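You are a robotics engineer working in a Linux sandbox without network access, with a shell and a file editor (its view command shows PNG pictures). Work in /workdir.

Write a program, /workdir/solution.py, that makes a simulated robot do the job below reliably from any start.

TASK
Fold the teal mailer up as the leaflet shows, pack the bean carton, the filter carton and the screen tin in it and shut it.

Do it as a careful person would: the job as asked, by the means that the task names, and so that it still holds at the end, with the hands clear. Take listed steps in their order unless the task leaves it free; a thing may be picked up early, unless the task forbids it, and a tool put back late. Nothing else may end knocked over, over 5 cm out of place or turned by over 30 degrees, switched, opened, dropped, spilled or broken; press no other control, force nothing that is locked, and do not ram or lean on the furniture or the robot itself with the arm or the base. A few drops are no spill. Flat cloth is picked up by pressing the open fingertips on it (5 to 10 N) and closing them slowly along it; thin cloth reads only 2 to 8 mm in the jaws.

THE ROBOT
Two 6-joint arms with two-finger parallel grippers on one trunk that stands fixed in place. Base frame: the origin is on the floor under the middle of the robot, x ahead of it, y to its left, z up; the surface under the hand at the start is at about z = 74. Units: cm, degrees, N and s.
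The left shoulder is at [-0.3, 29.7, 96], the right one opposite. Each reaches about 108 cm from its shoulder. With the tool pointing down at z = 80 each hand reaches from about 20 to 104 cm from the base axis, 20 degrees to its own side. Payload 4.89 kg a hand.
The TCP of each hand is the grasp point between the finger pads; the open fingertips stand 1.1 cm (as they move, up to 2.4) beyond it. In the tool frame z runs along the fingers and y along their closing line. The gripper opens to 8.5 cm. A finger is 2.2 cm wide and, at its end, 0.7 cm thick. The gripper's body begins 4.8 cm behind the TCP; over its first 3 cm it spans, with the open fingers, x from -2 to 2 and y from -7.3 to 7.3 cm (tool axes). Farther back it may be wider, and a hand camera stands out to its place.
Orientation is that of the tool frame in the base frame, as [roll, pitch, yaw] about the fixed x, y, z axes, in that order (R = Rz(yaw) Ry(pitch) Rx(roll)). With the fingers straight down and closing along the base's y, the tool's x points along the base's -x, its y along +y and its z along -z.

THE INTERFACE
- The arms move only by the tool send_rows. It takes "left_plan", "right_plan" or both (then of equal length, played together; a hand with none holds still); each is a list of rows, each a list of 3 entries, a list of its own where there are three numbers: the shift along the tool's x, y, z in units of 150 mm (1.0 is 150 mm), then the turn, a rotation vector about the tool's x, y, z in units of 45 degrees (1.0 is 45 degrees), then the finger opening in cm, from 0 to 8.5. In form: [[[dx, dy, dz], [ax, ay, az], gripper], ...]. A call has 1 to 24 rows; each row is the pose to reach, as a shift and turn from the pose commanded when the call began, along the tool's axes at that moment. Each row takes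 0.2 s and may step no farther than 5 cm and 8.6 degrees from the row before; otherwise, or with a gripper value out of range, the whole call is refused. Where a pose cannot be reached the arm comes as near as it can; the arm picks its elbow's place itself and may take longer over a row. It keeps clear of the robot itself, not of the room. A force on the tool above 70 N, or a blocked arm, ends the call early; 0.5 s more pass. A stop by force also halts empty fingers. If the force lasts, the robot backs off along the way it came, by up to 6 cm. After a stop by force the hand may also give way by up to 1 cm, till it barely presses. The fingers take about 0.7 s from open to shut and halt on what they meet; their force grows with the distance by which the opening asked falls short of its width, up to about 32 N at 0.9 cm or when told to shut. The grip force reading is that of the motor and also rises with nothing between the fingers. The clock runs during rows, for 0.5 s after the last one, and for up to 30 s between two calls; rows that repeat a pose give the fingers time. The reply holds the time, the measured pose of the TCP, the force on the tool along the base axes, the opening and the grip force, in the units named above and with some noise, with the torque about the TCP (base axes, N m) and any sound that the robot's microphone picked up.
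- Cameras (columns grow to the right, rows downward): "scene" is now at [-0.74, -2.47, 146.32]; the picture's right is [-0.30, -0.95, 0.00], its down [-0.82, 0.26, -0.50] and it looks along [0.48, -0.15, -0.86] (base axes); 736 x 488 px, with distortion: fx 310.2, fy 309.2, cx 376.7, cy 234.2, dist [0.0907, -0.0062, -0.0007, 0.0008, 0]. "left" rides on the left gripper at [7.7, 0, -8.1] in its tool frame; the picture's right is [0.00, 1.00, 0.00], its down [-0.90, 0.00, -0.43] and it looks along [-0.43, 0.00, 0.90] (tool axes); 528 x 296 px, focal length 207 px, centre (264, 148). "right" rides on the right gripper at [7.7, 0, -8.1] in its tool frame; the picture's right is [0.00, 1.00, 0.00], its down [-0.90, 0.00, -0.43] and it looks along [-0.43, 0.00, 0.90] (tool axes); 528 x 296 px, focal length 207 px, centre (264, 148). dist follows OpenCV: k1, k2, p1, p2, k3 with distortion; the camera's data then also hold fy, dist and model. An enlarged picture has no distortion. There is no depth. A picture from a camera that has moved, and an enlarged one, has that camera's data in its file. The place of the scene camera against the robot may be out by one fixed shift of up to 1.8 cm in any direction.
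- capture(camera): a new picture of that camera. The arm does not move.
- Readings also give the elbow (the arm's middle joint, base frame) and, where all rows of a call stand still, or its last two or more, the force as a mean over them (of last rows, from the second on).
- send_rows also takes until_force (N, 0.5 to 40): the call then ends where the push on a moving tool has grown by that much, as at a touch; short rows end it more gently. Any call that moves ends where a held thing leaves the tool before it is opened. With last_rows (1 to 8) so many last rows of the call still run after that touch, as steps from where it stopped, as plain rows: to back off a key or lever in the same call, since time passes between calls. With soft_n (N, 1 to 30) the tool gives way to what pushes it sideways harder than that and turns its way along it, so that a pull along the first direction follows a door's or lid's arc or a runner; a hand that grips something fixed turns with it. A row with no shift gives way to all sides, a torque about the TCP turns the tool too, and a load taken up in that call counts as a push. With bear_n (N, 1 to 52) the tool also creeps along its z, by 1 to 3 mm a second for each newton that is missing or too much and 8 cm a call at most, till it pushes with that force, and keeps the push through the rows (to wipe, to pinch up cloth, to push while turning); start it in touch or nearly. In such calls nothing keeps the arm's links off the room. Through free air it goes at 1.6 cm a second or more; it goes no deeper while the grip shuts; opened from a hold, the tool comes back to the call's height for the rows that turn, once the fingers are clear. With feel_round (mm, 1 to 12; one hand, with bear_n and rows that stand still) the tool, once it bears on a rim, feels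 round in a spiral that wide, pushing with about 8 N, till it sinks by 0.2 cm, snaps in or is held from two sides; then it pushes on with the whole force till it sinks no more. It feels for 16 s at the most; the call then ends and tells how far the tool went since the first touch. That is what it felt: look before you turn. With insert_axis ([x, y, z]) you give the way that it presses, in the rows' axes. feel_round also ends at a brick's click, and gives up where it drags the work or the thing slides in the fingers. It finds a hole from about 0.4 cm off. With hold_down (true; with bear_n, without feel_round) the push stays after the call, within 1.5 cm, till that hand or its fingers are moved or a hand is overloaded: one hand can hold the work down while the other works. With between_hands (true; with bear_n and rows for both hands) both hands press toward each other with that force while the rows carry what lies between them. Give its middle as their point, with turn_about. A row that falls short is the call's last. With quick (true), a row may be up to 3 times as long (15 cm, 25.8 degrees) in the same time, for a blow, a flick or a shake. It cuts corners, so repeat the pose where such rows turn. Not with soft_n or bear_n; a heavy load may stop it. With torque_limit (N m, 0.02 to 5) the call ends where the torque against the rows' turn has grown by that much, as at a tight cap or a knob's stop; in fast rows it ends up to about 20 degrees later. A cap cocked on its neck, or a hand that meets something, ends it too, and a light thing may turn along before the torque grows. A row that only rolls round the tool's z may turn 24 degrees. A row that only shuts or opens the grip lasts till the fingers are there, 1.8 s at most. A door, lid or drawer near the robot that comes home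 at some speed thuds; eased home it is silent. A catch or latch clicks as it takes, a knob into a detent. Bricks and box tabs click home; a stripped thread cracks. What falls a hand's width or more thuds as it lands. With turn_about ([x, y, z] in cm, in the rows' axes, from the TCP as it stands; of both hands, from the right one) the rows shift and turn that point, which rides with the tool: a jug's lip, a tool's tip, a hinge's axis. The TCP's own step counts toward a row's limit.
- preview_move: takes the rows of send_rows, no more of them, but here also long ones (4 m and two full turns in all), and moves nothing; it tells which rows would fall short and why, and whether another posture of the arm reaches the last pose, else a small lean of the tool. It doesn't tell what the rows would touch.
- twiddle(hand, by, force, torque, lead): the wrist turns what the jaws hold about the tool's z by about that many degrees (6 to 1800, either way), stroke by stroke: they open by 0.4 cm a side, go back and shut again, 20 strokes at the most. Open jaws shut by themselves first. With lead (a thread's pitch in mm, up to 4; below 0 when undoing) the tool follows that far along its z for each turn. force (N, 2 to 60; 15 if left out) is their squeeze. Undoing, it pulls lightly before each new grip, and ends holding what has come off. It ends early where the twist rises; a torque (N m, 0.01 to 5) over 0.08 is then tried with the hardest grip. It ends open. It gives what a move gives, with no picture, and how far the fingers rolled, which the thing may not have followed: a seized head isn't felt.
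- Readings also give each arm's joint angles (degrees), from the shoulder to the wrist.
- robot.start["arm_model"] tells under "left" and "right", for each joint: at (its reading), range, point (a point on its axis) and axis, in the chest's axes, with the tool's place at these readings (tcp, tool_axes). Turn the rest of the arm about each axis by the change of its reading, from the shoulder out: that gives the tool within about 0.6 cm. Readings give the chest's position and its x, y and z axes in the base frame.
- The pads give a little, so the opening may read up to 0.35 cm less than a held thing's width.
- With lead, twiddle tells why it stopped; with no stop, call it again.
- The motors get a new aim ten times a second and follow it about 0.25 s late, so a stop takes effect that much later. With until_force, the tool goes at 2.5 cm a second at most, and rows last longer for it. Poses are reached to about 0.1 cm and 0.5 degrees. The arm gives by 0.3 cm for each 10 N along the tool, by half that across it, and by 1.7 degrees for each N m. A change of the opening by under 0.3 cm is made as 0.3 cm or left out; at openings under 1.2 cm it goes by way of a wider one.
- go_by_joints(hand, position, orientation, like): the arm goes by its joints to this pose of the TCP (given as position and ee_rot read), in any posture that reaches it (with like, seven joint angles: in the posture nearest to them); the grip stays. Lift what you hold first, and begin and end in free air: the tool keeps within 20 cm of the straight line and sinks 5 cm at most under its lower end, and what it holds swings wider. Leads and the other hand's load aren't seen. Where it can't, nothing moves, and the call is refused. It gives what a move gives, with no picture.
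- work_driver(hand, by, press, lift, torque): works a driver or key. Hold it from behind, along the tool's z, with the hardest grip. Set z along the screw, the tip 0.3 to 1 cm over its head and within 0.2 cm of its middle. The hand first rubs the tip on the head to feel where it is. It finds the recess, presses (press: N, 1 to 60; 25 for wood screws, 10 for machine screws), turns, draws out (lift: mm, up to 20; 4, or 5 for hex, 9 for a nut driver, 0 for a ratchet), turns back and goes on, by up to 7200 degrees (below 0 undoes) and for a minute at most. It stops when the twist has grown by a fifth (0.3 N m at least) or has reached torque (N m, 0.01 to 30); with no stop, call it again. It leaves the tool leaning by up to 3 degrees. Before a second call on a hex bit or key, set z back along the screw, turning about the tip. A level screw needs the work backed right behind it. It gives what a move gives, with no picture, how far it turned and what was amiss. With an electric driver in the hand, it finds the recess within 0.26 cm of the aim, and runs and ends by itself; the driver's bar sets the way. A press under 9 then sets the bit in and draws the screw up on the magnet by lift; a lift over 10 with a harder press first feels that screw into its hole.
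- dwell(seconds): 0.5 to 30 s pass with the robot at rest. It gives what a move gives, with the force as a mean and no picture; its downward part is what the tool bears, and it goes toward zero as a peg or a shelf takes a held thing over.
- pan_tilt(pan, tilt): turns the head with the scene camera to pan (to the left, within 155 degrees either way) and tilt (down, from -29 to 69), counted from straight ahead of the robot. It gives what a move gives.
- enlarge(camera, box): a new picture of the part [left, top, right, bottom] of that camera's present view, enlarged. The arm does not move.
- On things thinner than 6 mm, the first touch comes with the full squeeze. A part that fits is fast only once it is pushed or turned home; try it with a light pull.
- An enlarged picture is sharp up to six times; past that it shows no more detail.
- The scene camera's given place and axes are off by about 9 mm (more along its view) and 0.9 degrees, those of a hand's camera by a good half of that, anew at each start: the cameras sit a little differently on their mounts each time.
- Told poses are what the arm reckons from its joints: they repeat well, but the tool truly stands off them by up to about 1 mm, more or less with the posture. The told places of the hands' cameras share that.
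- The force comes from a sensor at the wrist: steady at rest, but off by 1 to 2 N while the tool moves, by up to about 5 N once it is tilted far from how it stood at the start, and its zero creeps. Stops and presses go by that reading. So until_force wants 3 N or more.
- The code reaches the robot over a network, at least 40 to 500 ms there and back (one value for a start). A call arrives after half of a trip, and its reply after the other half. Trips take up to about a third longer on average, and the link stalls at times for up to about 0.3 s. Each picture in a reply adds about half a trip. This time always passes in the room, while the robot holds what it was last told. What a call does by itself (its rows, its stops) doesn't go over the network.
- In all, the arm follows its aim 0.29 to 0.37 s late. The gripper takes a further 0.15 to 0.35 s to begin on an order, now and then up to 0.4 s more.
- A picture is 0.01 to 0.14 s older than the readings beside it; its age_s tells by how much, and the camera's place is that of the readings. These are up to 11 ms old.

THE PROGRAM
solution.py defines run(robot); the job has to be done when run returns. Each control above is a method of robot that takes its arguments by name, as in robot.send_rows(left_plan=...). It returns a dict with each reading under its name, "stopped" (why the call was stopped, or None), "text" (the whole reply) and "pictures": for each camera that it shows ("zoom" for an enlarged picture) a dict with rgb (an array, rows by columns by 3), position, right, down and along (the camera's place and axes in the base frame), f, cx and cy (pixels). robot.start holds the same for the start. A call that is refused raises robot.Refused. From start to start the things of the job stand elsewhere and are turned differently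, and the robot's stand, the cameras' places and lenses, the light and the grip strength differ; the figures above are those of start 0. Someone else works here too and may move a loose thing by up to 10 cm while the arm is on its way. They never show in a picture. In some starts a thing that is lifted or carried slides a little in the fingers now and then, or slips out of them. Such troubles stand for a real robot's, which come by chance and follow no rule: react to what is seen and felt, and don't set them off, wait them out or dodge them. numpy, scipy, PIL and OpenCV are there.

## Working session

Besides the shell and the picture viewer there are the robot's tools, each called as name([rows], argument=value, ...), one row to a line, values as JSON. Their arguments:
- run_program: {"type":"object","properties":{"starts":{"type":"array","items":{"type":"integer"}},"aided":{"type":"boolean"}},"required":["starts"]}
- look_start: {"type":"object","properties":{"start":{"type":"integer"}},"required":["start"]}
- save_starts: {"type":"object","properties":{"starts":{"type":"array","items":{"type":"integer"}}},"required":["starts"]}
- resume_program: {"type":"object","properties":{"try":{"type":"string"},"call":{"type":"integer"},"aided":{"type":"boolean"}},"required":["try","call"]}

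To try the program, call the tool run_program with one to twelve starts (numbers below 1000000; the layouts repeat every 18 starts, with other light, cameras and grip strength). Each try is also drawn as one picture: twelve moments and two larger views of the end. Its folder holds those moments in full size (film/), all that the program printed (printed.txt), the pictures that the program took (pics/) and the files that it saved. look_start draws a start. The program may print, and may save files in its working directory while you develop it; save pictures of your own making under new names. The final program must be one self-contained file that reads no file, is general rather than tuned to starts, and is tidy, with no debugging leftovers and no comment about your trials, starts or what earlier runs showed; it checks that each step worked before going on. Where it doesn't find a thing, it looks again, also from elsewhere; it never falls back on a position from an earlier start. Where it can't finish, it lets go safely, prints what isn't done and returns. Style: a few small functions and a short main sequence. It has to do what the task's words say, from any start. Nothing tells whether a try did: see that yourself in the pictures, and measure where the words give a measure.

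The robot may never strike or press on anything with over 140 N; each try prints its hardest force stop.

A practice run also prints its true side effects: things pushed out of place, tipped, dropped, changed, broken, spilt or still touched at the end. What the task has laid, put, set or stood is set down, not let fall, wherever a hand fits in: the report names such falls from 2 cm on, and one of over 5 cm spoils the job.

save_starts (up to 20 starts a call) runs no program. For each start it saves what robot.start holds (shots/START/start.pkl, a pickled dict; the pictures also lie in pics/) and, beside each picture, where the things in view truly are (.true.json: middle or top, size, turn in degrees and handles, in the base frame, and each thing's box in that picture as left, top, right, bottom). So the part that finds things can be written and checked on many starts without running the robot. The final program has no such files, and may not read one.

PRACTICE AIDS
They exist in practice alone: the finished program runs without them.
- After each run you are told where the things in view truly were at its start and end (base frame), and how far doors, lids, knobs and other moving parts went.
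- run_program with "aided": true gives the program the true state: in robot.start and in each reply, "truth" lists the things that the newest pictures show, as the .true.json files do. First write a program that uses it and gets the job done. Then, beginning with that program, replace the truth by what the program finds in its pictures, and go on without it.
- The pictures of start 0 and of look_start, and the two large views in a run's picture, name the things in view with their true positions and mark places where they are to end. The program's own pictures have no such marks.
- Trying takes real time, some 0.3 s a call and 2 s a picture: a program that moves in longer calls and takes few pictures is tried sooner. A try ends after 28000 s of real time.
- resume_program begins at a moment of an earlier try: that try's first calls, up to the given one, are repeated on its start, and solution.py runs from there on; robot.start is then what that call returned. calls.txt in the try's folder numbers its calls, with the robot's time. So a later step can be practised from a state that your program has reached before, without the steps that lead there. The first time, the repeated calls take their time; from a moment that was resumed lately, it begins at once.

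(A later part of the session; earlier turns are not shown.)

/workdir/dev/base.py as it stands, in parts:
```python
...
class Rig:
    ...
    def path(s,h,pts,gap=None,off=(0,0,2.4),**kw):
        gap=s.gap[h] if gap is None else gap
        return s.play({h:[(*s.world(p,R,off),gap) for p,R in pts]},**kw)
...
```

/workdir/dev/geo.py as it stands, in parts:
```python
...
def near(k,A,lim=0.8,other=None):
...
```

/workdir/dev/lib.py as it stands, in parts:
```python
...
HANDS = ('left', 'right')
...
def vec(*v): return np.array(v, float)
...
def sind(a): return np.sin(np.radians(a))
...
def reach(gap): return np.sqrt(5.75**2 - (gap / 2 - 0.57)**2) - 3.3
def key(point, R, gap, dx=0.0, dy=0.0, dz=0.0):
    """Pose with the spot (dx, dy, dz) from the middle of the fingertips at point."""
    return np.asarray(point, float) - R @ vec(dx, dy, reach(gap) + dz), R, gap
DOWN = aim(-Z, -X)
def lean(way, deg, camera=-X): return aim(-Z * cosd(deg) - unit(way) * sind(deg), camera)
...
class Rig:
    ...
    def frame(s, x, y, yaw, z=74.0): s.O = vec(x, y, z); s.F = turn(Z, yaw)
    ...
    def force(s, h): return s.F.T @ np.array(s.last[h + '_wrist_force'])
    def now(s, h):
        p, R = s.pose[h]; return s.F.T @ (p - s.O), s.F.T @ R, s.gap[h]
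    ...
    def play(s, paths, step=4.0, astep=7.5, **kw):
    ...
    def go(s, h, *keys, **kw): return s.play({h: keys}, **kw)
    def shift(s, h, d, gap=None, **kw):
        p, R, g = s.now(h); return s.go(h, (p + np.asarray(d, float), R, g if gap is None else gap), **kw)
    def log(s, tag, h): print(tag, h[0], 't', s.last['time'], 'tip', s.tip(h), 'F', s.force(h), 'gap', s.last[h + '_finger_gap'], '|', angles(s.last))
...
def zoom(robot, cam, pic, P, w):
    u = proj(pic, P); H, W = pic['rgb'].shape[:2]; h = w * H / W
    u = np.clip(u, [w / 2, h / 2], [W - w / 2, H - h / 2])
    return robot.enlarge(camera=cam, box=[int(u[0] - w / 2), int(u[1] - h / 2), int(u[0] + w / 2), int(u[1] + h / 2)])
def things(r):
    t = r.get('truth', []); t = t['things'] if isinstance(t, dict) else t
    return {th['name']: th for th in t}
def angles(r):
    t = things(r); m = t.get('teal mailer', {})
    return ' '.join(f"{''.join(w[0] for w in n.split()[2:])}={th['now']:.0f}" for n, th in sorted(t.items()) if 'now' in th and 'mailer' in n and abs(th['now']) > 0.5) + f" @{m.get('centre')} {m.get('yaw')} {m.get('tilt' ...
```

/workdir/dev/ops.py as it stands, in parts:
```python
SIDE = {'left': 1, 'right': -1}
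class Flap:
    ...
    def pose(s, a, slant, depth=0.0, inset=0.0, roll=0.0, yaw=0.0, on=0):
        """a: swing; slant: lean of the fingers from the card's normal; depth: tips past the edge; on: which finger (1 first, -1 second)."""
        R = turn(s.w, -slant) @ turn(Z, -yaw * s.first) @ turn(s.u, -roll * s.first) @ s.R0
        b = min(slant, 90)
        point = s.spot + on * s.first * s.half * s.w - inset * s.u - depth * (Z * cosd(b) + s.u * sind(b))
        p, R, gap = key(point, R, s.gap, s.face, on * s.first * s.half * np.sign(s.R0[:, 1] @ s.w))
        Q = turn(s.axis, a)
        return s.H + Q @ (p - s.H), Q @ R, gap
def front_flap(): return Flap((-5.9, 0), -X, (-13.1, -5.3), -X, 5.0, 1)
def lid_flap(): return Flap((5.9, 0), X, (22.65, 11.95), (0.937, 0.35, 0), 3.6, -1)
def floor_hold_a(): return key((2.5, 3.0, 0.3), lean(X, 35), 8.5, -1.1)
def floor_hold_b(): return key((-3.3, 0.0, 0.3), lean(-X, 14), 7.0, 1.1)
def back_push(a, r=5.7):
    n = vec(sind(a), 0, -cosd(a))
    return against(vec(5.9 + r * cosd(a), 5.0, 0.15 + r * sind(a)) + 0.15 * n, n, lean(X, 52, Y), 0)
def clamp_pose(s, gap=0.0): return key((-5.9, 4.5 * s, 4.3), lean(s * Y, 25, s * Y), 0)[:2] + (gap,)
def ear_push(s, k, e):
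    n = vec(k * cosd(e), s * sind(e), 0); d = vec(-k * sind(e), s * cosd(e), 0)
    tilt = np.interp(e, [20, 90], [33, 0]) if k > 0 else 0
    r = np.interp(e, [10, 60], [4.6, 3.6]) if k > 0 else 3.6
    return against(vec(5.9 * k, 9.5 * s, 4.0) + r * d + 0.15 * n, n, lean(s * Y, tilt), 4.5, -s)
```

View /tmp/m.png

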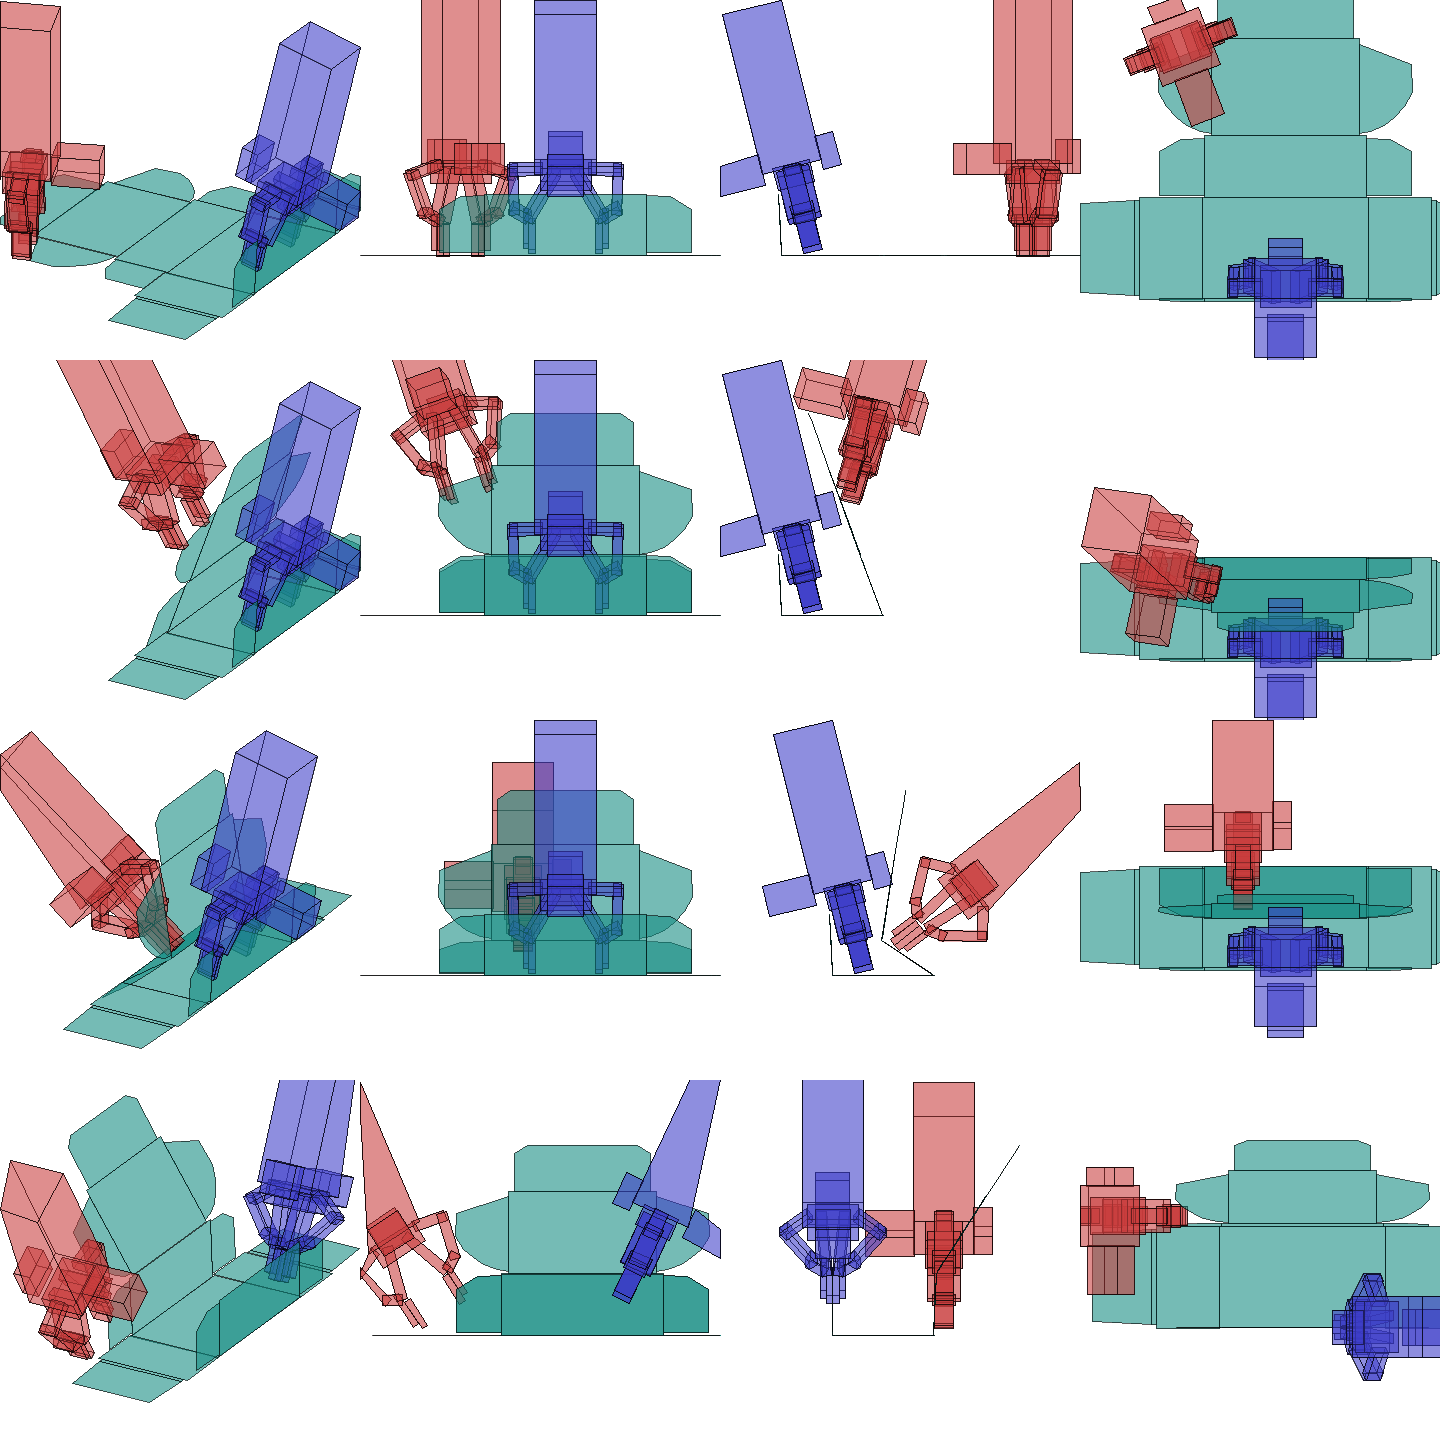

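```bash
cd /workdir; python3 - <<'EOF'
s=open('dev/ops.py').read()
s=s.replace("(22.65, 11.95), (0.937, 0.35, 0), 3.6, -1","(22.6, 12.05), (0.937, 0.35, 0), 3.2, -1")
s+='''
def park(h): return key((-4, 27 * SIDE[h], 27), DOWN, 8.5)
def press_down(g, h, k, preload=0.75):
    g.go(h, (k[0] + 12 * Z, *k[1:]), (k[0] + 1.2 * Z, *k[1:])); g.shift(h, -2.5 * Z, until_force=4); g.log('touch', h)
    g.shift(h, -preload * Z); g.log('hold', h)
def get_under(g, h, f, a, preload):
    k = f.pose(0, 0, inset=-0.8, yaw=4, on=1)
    g.go(h, (k[0] + 12 * Z, *k[1:]), (k[0] + 0.7 * Z, *k[1:])); g.shift(h, -2.0 * Z, until_force=3); g.log('table', h)
    g.shift(h, -1.8 * f.u, until_force=4); g.log('edge', h)
    d = g.now(h)[0] - f.pose(0, 0, yaw=4, on=1)[0]; print('   offset', d)
    def at(a, inset, **kw):
        p, R, gap = f.pose(a, a, inset=inset, **kw); return p + d, R, gap
    g.go(h, *[at(b, preload, yaw=4, on=1) for b in (0, 0, *np.linspace(0, a, 6)[1:])]); g.log('lifted', h)
    roll = np.degrees(1.2 / (2 * f.half)); drop = 2 * f.half * sind(roll)
    g.go(h, *[at(a, preload, yaw=4, roll=r, on=1) for r in np.linspace(0, roll, 4)[1:]], at(a, preload, yaw=2, roll=roll, on=1), at(a, preload, roll=roll, on=1),
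         *[at(a, preload * 0.8, yaw=y, roll=r, on=-1, depth=drop) for y, r in ((-2, roll), (-4, roll), (-4, roll / 2), (-4, 0))], at(a, preload * 0.6, on=-1, depth=drop)); g.log('under', h)
def fold_front(g):
    g.play({'left': [key((8, 8, 16), lean(X, 35), 8.5)], 'right': [key((-15, -6, 16), DOWN, 5)]})
    press_down(g, 'left', floor_hold_a())
    f = front_flap(); get_under(g, 'right', f, 18, 0.38)
    def push(a): return f.pose(a, a + min(20, a - 18), 1.5, inset=1.5 * max(0, sind(min(a + 20, 90)) - sind(min(a + 20, 90))))
    g.go('right', *[push(a) for a in (25, 32, 40, 50, 60, 70, 80, 90, 100, 110, 120, 130, 140, 150)]); g.last = g.r.dwell(seconds=9); g.log('top', 'right')
    g.go('right', *[push(a) for a in (135, 120, 105, 90, 75)]); g.log('rest', 'right')
    g.play({'left': [(g.now('left')[0] + 18 * Z, *g.now('left')[1:])], 'right': [(g.now('right')[0] + 14 * Z, *g.now('right')[1:])]})
def fold_back(g):
    g.play({'left': [key((25, 13, 16), DOWN, 3.2)], 'right': [key((-3, 0, 16), lean(-X, 14), 7)]})
    press_down(g, 'right', floor_hold_b())
    f = lid_flap(); get_under(g, 'left', f, 7.5, 0.3)
    g.look((12, 0, 4))
    for aa in ((12, 18, 25), (32, 40, 50), (60, 70, 80, 90, 100)):
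        g.go('left', *[f.pose(a, a + min(22, 1.5 * (a - 7.5)), 1.6, inset=0.1) for a in aa]); g.log(f'a {aa[-1]}', 'left')
    g.last = g.r.dwell(seconds=3)
    g.go('left', *[f.pose(a, a + 22, 1.6) for a in (85, 70, 55, 42)]); g.log('rest', 'left')
    k = back_push(45)
    g.go('left', key((22, 14, 8), lean(X, 35, Y - X), 0), (k[0] + vec(4, 0, -0.5), *k[1:]), k); g.log('near', 'left')
    for aa in ((55, 65, 75), (90, 100, 110), (120, 130), (140, 150)):
        g.go('left', *[back_push(a) for a in aa]); g.log(f'b {aa[-1]}', 'left'); print('      hold', g.force('right'))
    g.last = g.r.dwell(seconds=9); g.log('top', 'left'); g.look((3, 0, 6))
    g.go('left', *[back_push(a) for a in (135, 120, 105, 90, 70)]); g.shift('left', (8, 0, 0)); g.log('rest', 'left')
    g.shift('left', (0, 22, 0)); g.shift('right', 14 * Z); g.go('left', key((5, 30, 20), DOWN, 4.5))
def clamp(g, h):
    k = clamp_pose(SIDE[h], 4.0); g.go(h, (k[0] - 9 * k[1][:, 2], *k[1:]), k); g.go(h, clamp_pose(SIDE[h])); g.shift(h, 0 * Z); g.log('clamp', h)
def unclamp(g, h):
    g.shift(h, 0 * Z, gap=4.0); g.shift(h, -9 * g.now(h)[1][:, 2])
def fold_ears(g, h):
    s = SIDE[h]
    for k in (1, -1):
        k0 = ear_push(s, k, -18)
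        g.go(h, (k0[0] + vec(0, 5 * s, 12), *k0[1:]), (k0[0] + vec(0, 3 * s, 3), *k0[1:]), k0)
        for ee in ((0, 15, 30, 45), (60, 75, 90), (105, 120, 135, 150)):
            g.go(h, *[ear_push(s, k, e) for e in ee]); g.log(f'ear {k} {ee[-1]}', h)
        g.last = g.r.dwell(seconds=7)
        g.go(h, *[ear_push(s, k, e) for e in (130, 110, 90, 70)]); g.shift(h, (0, 3 * s, 8)); g.log('rest', h)
def setup(robot):
    g = Rig(robot)
    def look(P=(0, 0, 4), w=170, frame=False):
        if 'scene' not in g.__dict__: g.scene = robot.start['pictures']['scene'] if 'scene' in robot.start.get('pictures', {}) else robot.capture(camera='scene')['pictures']['scene']
        g.last = zoom(robot, 'scene', g.scene, g.O + g.F @ vec(*P), w); print('LOOK', angles(g.last))
        if frame: reframe()
    def reframe():
        m = things(g.last)['teal mailer']; g.frame(m['centre'][0], m['centre'][1], m['yaw'] + 90)
    g.look = look; g.reframe = reframe; reframe()
    return g
'''
open('dev/ops.py','w').write(s)
EOF
cat > dev/mk.sh <<'EOF'
#!/bin/bash
cat /workdir/dev/lib.py /workdir/dev/ops.py - > /workdir/solution.py; python3 -m py_compile /workdir/solution.py
EOF
chmod +x dev/mk.sh; dev/mk.sh <<'EOF'
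def run(robot):
    g = setup(robot)
    fold_front(g); g.look(frame=True)
    fold_back(g); g.look(frame=True)
EOF
cat > /tmp/t3.py <<'EOF'
import sys; sys.path.insert(0,'/workdir/dev')
from geo import *
exec(open('/workdir/dev/ops.py').read())
f=front_flap()
for a in (0,25,40,90,120,150):
    k=f.pose(a,a+min(20,max(0,a-18)),1.5*(a>0)); print(a,near(k,dict(fw=a),other=floor_hold_a()), k[0]+k[1]@vec(f.face,0,reach(5)))
for f in (front_flap(),lid_flap()):
  for kw in (dict(yaw=4,on=1),dict(yaw=4,roll=12,on=1)):
    k=f.pose(0,0,**kw); print([ (k[0]+k[1]@vec(f.face,s*f.half,reach(f.gap))-f.spot)@np.array([f.u,Y,Z]).T for s in (1,-1)])
EOF
python3 /tmp/t3.py
```

```text
0 fw/pad+:-0.0 fw/pad-:-0.0 fw/fol+:0.4 rfe/fol-:0.5 rfe/pad-:0.8 table/pad+:0.0 other/small:8.5 [-13.1  -5.3   0. ]
25 fw/fol+:-0.0 fw/fol-:-0.0 fw/pad+:-0.0 rfe/fol-:0.2 rfe/pad-:0.8 table/pad+:1.3 other/small:9.0 [-12.31  -5.3    1.57]
40 fw/fol+:-0.0 fw/fol-:-0.0 fw/pad+:0.0 rfe/fol-:0.2 rfe/pad-:0.8 other/small:10.1 [-11.    -5.3    3.25]
90 fw/pad+:0.0 fw/pad-:0.0 fw/fol+:0.2 rfe/fol-:0.3 rfe/pad-:0.8 other/spr+:6.7 [-6.05 -5.3   5.85]
120 fw/pad+:-0.0 fw/pad-:-0.0 fw/fol+:0.5 rfe/fol-:0.6 rfe/pad-:0.8 other/cpl+:4.7 [-3.18 -5.3   5.16]
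150 fw/pad+:0.0 fw/pad-:0.0 fw/fol+:0.7 rfe/fol-:0.7 rfe/pad-:0.8 other/pad+:2.4 [-1.04 -5.3   3.13]
[array([0. , 3.3, 0. ]), array([ 0.46, -3.28,  0.  ])]
[array([-0. ,  3.3,  0. ]), array([ 0.45, -3.14, -1.37])]
[array([0.33, 2.35, 0.  ]), array([-0.  , -2.25,  0.  ])]
[array([ 0.33,  2.25, -1.  ]), array([-0.  , -2.25,  0.  ])]
```

run_program(starts=[14], aided=true)

```text
start 14: the program ran to its end; ended at 90 s after 42 calls; force stops 0; side effects: none; picture: runs/016_start14/film.png
truly, at the start (base frame, cm): teal mailer middle [45.3, 11.8, 74.1], turned -85.0 degrees; bean carton middle [70.0, -27.3, 74.9], turned 141.0 degrees; teal mailer inside top [45.7, 11.9, 74.3], turned -85.0 degrees; filter carton middle [58.4, -16.4, 74.8], turned 18.0 degrees; screen tin middle [48.2, -20.7, 74.8], turned 115.0 degrees; brew glass middle [65.1, -38.5, 79.0], turned -90.0 degrees; teal mailer left lid wing middle [63.1, 24.9, 74.1], turned to 0.0 degrees (shut 90.0, open 0.0); coffee flask middle [55.1, -38.6, 77.9], turned -90.0 degrees; water tank middle [65.1, -47.7, 79.6], turned -90.0 degrees; teal mailer left back ear middle [53.5, 24.8, 74.1], turned to 0.0 degrees (shut 90.0, open 0.0); teal mailer lid middle [64.1, 13.6, 74.1], turned to -0.0 degrees (shut 90.0, open 0.0); glass rack middle [65.1, -43.1, 75.7], turned -90.0 degrees; teal mailer tuck flap middle [73.1, 14.4, 74.1], turned to -0.0 degrees (shut 90.0, open 0.0); teal mailer back wall middle [54.8, 12.7, 74.1], turned to -0.0 degrees (shut 90.0, open 0.0); drip sieve middle [55.1, -48.1, 74.7], turned -90.0 degrees; flask funnel middle [45.1, -38.6, 74.8], turned -90.0 degrees
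truly, at the end (base frame, cm): teal mailer middle [45.9, 11.6, 74.1], turned -83.0 degrees; bean carton middle [70.0, -27.3, 74.9], turned 141.0 degrees; teal mailer inside top [46.3, 11.7, 74.3], turned -83.0 degrees; filter carton middle [58.4, -16.4, 74.8], turned 18.0 degrees; screen tin middle [48.2, -20.7, 74.8], turned 115.0 degrees; teal mailer front wall middle [36.4, 10.4, 74.2], turned to 0.0 degrees (shut 90.0, open 0.0); teal mailer back wall middle [55.4, 12.8, 74.1], turned to -0.0 degrees (shut 90.0, open 0.0); teal mailer left outer wall middle [44.2, 25.0, 74.1], turned to 0.0 degrees (shut 90.0, open 0.0); teal mailer left front ear middle [35.0, 22.5, 74.2], turned to 0.0 degrees (shut 90.0, open 0.0); teal mailer right outer wall middle [47.6, -1.8, 74.2], turned to 0.0 degrees (shut 90.0, open 0.0); teal mailer right front ear middle [38.1, -1.6, 74.2], turned to 0.0 degrees (shut 90.0, open 0.0); teal mailer left back ear middle [53.7, 24.8, 74.2], turned to 0.0 degrees (shut 90.0, open 0.0); teal mailer right back ear middle [56.7, 0.8, 74.2], turned to 0.0 degrees (shut 90.0, open 0.0); teal mailer left wall top middle [43.7, 29.0, 74.1], turned to -0.0 degrees (shut 90.0, open 0.0); teal mailer right wall top middle [48.1, -5.7, 74.2], turned to -0.0 degrees (shut 90.0, open 0.0); teal mailer left inner wall middle [43.2, 32.9, 74.1], turned to 0.0 degrees (shut 90.0, open 0.0)
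truly, parts that move: teal mailer left lid wing turns from 90 (shut) to 0 (open) degrees: 0 at the start, 0 to 0 on the way, 0 at the end; teal mailer left back ear turns from 90 (shut) to 0 (open) degrees: 0 at the start, 0 to 0 on the way, 0 at the end; teal mailer lid turns from 90 (shut) to 0 (open) degrees: -0 at the start, -0 to 0.1 on the way, -0 at the end; teal mailer tuck flap turns from 90 (shut) to 0 (open) degrees: -0 at the start, -0 to -0 on the way, 0 at the end; teal mailer back wall turns from 90 (shut) to 0 (open) degrees: -0 at the start, -0 to -0 on the way, -0 at the end; teal mailer front wall turns from 90 (shut) to 0 (open) degrees: -0 at the start, -0 to 1 on the way, 0 at the end; teal mailer left outer wall turns from 90 (shut) to 0 (open) degrees: -0 at the start, -0 to 0.1 on the way, 0 at the end; teal mailer right front ear turns from 90 (shut) to 0 (open) degrees: -0 at the start, -0 to -0 on the way, 0 at the end
ge r t 12.6 tip [-14.48  -5.19  -1.25] F [ 0.32  0.17 -0.4 ] gap 5.04 |  @[45.4, 11.8, 74.1] -84.0 0
   offset [-0.05  0.03 -1.25]
lifted r t 14.7 tip [-13.77  -5.17   0.88] F [ 0.02  0.2  -0.5 ] gap 5.04 | fw=1 @[45.7, 11.9, 74.1] -84.0 0
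under r t 17.4 tip [-13.74  -5.17  -0.01] F [-3.01  0.06  8.1 ] gap 5.09 | fw=1 @[45.8, 11.9, 74.1] -84.0 0
top r t 30.6 tip [-2.09 -5.28  2.73] F [-1.1 -0.   1. ] gap 5.04 |  @[46.4, 12.0, 74.1] -83.0 0
rest r t 32.4 tip [-8.56 -5.33  5.21] F [-0.81 -0.13  0.3 ] gap 5.04 |  @[46.4, 12.0, 74.1] -83.0 0
LOOK  @[46.4, 12.0, 74.1] -83.0 0
touch r t 39.5 tip [-2.19  0.02  0.56] F [-1.02  0.73  2.4 ] gap 7.04 |  @[46.4, 12.0, 74.1] -83.0 0
hold r t 40.6 tip [-2.17  0.05  0.47] F [-1.93 -0.97 14.5 ] gap 7.23 |  @[46.4, 12.0, 74.1] -83.0 0
table l t 44.9 tip [24.6  12.67  0.02] F [0.11 0.09 0.4 ] gap 3.2 |  @[46.4, 12.0, 74.1] -83.0 0
edge l t 46.3 tip [23.86 12.45  0.03] F [-0.63 -0.22  0.1 ] gap 3.2 |  @[45.9, 11.6, 74.1] -83.0 0
   offset [0.05 0.03 0.03]
lifted l t 48.5 tip [23.47 12.31  2.08] F [ 0.   0.  -0.7] gap 3.2 |  @[45.9, 11.6, 74.1] -83.0 0
under l t 51.2 tip [23.38 12.33  0.91] F [0.01 0.1  0.1 ] gap 3.2 |  @[45.9, 11.6, 74.1] -83.0 0
LOOK  @[45.9, 11.6, 74.1] -83.0 0
a 25 l t 52.9 tip [21.49 11.82  5.02] F [ 0.26 -0.33 -0.8 ] gap 3.2 |  @[45.9, 11.6, 74.1] -83.0 0
a 50 l t 54.3 tip [17.14 11.58 10.82] F [ 0.19 -0.12 -1.  ] gap 3.2 |  @[45.9, 11.6, 74.2] -83.0 0
a 100 l t 56.0 tip [ 4.42 11.2  14.53] F [ 0.64  0.32 -1.5 ] gap 3.2 |  @[45.9, 11.6, 74.1] -83.0 0
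rest l t 61.4 tip [18.94 11.69  9.29] F [ 0.79 -0.1  -1.1 ] gap 3.2 |  @[45.9, 11.6, 74.1] -83.0 0
near l t 65.5 tip [11.03  4.96  2.95] F [-0.14 -0.29 -0.7 ] gap 0.0 |  @[45.9, 11.6, 74.1] -83.0 0
b 75 l t 66.9 tip [8.31 4.94 5.28] F [ 0.17 -0.22 -0.9 ] gap 0.0 |  @[45.9, 11.6, 74.1] -83.0 0
      hold [-0.35  0.45  0.7 ]
b 110 l t 68.2 tip [4.31 4.95 5.48] F [-0.42 -0.15 -0.6 ] gap 0.0 |  @[45.9, 11.6, 74.1] -83.0 0
      hold [-0.56  0.37  0.3 ]
b 130 l t 69.4 tip [2.36 4.96 4.51] F [ 0.1  -0.01 -0.9 ] gap 0.0 |  @[45.9, 11.6, 74.1] -83.0 0
      hold [-0.45  0.46  0.6 ]
b 150 l t 70.5 tip [1.18 4.93 3.26] F [-0.27 -0.57 -1.1 ] gap 0.0 |  @[45.9, 11.6, 74.1] -83.0 0
      hold [-0.67  0.28  0.8 ]
top l t 80.1 tip [1.19 4.93 3.27] F [-0.01 -0.1  -1.1 ] gap 0.0 |  @[45.9, 11.6, 74.1] -83.0 0
LOOK  @[45.9, 11.6, 74.1] -83.0 0
rest l t 83.2 tip [16.86  4.95  5.07] F [-0.6   0.07 -1.  ] gap 0.0 |  @[45.9, 11.6, 74.1] -83.0 0
LOOK  @[45.9, 11.6, 74.1] -83.0 0
```

```bash
cd /workdir; python3 - <<'EOF'
s=open('dev/ops.py').read()
s=s.replace("    g.shift(h, -preload * Z); g.log('hold', h)","    g.go(h, *[g.now(h)] * 8, bear_n=30, hold_down=True); g.log('hold', h)")
s=s.replace("g.log('under', h)","g.log('under', h); print('      hold', g.force(HANDS[h == 'left']))")
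open('dev/ops.py','w').write(s)
EOF
dev/mk.sh <<'EOF'
def run(robot):
    g = setup(robot)
    fold_front(g); g.look(frame=True)
    fold_back(g); g.look(frame=True)
EOF
```

```text
(no output)
```

run_program(starts=[14], aided=true)

```text
start 14: the program ran to its end; ended at 93 s after 42 calls; force stops 0; side effects: none; picture: runs/017_start14/film.png
truly, at the start (base frame, cm): teal mailer middle [45.3, 11.8, 74.1], turned -85.0 degrees; bean carton middle [70.0, -27.3, 74.9], turned 141.0 degrees; teal mailer inside top [45.7, 11.9, 74.3], turned -85.0 degrees; filter carton middle [58.4, -16.4, 74.8], turned 18.0 degrees; screen tin middle [48.2, -20.7, 74.8], turned 115.0 degrees; brew glass middle [65.1, -38.5, 79.0], turned -90.0 degrees; teal mailer left lid wing middle [63.1, 24.9, 74.1], turned to 0.0 degrees (shut 90.0, open 0.0); coffee flask middle [55.1, -38.6, 77.9], turned -90.0 degrees; water tank middle [65.1, -47.7, 79.6], turned -90.0 degrees; teal mailer left back ear middle [53.5, 24.8, 74.1], turned to 0.0 degrees (shut 90.0, open 0.0); teal mailer lid middle [64.1, 13.6, 74.1], turned to -0.0 degrees (shut 90.0, open 0.0); glass rack middle [65.1, -43.1, 75.7], turned -90.0 degrees; teal mailer tuck flap middle [73.1, 14.4, 74.1], turned to -0.0 degrees (shut 90.0, open 0.0); teal mailer back wall middle [54.8, 12.7, 74.1], turned to -0.0 degrees (shut 90.0, open 0.0); drip sieve middle [55.1, -48.1, 74.7], turned -90.0 degrees; flask funnel middle [45.1, -38.6, 74.8], turned -90.0 degrees
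truly, at the end (base frame, cm): teal mailer middle [45.3, 11.8, 74.2], turned -84.0 degrees; bean carton middle [70.0, -27.3, 74.9], turned 141.0 degrees; teal mailer inside top [45.7, 11.9, 74.3], turned -84.0 degrees; filter carton middle [58.4, -16.4, 74.8], turned 18.0 degrees; screen tin middle [48.2, -20.7, 74.8], turned 115.0 degrees; teal mailer front wall middle [39.2, 11.2, 77.8], turned to 86.8 degrees (shut 90.0, open 0.0); teal mailer right front ear middle [39.8, -0.9, 77.6], turned to -12.5 degrees (shut 90.0, open 0.0); teal mailer left front ear middle [37.4, 23.2, 77.6], turned to -12.5 degrees (shut 90.0, open 0.0); teal mailer back wall middle [54.8, 12.8, 74.2], turned to 0.0 degrees (shut 90.0, open 0.0); teal mailer right outer wall middle [46.6, -1.6, 74.2], turned to 0.0 degrees (shut 90.0, open 0.0); teal mailer left outer wall middle [43.9, 25.3, 74.2], turned to 0.0 degrees (shut 90.0, open 0.0); teal mailer right back ear middle [55.8, 0.7, 74.2], turned to 0.0 degrees (shut 90.0, open 0.0); teal mailer left back ear middle [53.4, 24.8, 74.2], turned to 0.0 degrees (shut 90.0, open 0.0); teal mailer right wall top middle [47.0, -5.6, 74.2], turned to -0.0 degrees (shut 90.0, open 0.0); teal mailer left wall top middle [43.5, 29.2, 74.2], turned to -0.0 degrees (shut 90.0, open 0.0); teal mailer lid middle [64.1, 13.7, 74.2], turned to -0.1 degrees (shut 90.0, open 0.0)
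truly, parts that move: teal mailer left lid wing turns from 90 (shut) to 0 (open) degrees: 0 at the start, 0 to 0 on the way, -0 at the end; teal mailer left back ear turns from 90 (shut) to 0 (open) degrees: 0 at the start, 0 to 0 on the way, 0 at the end; teal mailer lid turns from 90 (shut) to 0 (open) degrees: -0 at the start, -0.1 to -0 on the way, -0.1 at the end; teal mailer tuck flap turns from 90 (shut) to 0 (open) degrees: -0 at the start, -0 to 0.3 on the way, 0.3 at the end; teal mailer back wall turns from 90 (shut) to 0 (open) degrees: -0 at the start, -0 to 0.1 on the way, 0 at the end; teal mailer front wall turns from 90 (shut) to 0 (open) degrees: -0 at the start, -0 to 146.5 on the way, 86.8 at the end; teal mailer right front ear turns from 90 (shut) to 0 (open) degrees: -0 at the start, -27.7 to -0 on the way, -12.5 at the end; teal mailer left outer wall turns from 90 (shut) to 0 (open) degrees: -0 at the start, -0 to 0.1 on the way, 0 at the end
41.9 tip [-2.15  0.02  0.58] F [ 0.09 -0.11  1.9 ] gap 7.04 | fw=87 lfe=-12 rfe=-12 @[45.1, 11.8, 74.1] -84.0 0
hold r t 44.2 tip [-2.09  0.07  0.38] F [-11.66  -2.8   28.5 ] gap 7.39 | fw=87 lfe=-12 rfe=-12 @[45.1, 11.8, 74.1] -84.0 0
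table l t 47.2 tip [23.8  12.61  0.13] F [-0.95  2.41  4.6 ] gap 3.6 | fw=87 lfe=-12 rfe=-12 @[45.2, 11.8, 74.1] -84.0 0
edge l t 48.3 tip [23.77 12.6   0.21] F [-0.19 -1.79  6.2 ] gap 3.23 | fw=87 lfe=-12 rfe=-12 @[45.2, 11.8, 74.1] -84.0 0
   offset [-0.02  0.21  0.21]
lifted l t 50.4 tip [23.36 12.66  2.11] F [-0.12 -0.19 -0.1 ] gap 3.2 | fw=87 lfe=-12 rfe=-12 @[45.2, 11.8, 74.1] -84.0 0
under l t 53.2 tip [23.27 12.71  0.97] F [-0.09  0.11 -0.6 ] gap 3.2 | fw=87 lfe=-12 rfe=-12 @[45.2, 11.8, 74.1] -84.0 0
      hold [-8.82 -2.59 28.4 ]
LOOK fw=87 lfe=-12 rfe=-12 @[45.2, 11.8, 74.1] -84.0 0
a 25 l t 55.0 tip [21.43 11.98  4.95] F [ 0.2  -0.02 -1.3 ] gap 3.2 | fw=87 lfe=-12 rfe=-12 @[45.2, 11.8, 74.1] -84.0 0
a 50 l t 56.5 tip [17.17 11.68 10.76] F [ 0.72  0.13 -1.1 ] gap 3.2 | fw=87 lfe=-12 rfe=-12 @[45.2, 11.8, 74.1] -84.0 0
a 100 l t 59.1 tip [ 4.56 11.28 14.58] F [ 0.6  -0.06 -1.3 ] gap 3.2 | fw=87 lfe=-12 rfe=-12 @[45.2, 11.8, 74.1] -84.0 0
rest l t 64.5 tip [18.95 11.76  9.16] F [ 0.55 -0.46 -0.9 ] gap 3.2 | fw=87 lfe=-12 rfe=-12 @[45.2, 11.8, 74.1] -84.0 0
near l t 68.6 tip [11.07  5.12  2.82] F [-0.14 -0.39 -0.8 ] gap 0.0 | fw=87 lfe=-12 rfe=-12 @[45.2, 11.8, 74.1] -84.0 0
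b 75 l t 69.9 tip [8.37 5.13 5.22] F [ 0.01  0.1  -1.1 ] gap 0.0 | fw=87 lfe=-12 rfe=-12 @[45.2, 11.8, 74.1] -84.0 0
      hold [-6.3  -2.56 28.1 ]
b 110 l t 71.3 tip [4.42 5.07 5.48] F [-0.02 -0.2  -0.7 ] gap 0.0 | fw=87 lfe=-12 rfe=-12 @[45.2, 11.8, 74.1] -84.0 0
      hold [-6.18 -2.37 28.4 ]
b 130 l t 72.4 tip [2.41 5.14 4.45] F [ 0.37 -0.34 -0.8 ] gap 0.0 | fw=87 lfe=-12 rfe=-12 @[45.2, 11.8, 74.1] -84.0 0
      hold [-6.4  -2.54 28.4 ]
b 150 l t 73.5 tip [1.24 5.11 3.19] F [-0.13 -0.29 -1.  ] gap 0.0 | fw=87 lfe=-12 rfe=-12 @[45.2, 11.8, 74.1] -84.0 0
      hold [-6.35 -2.05 27.8 ]
top l t 83.2 tip [1.24 5.12 3.19] F [-0.24 -0.38 -1.  ] gap 0.0 | fw=87 lfe=-12 rfe=-12 @[45.3, 11.8, 74.1] -84.0 0
LOOK fw=87 lfe=-12 rfe=-12 @[45.3, 11.8, 74.1] -84.0 0
rest l t 86.2 tip [16.82  5.08  4.85] F [-0.24 -0.38 -1.2 ] gap 0.0 | fw=87 lfe=-12 rfe=-12 @[45.3, 11.8, 74.1] -84.0 0
   stopped: 89.5 stopped in row 3 (right hand): the held thing left the tool; the commanded pose is now the measured one
LOOK fw=87 lfe=-12 rfe=-12 @[45.3, 11.8, 74.2] -84.0 0
```

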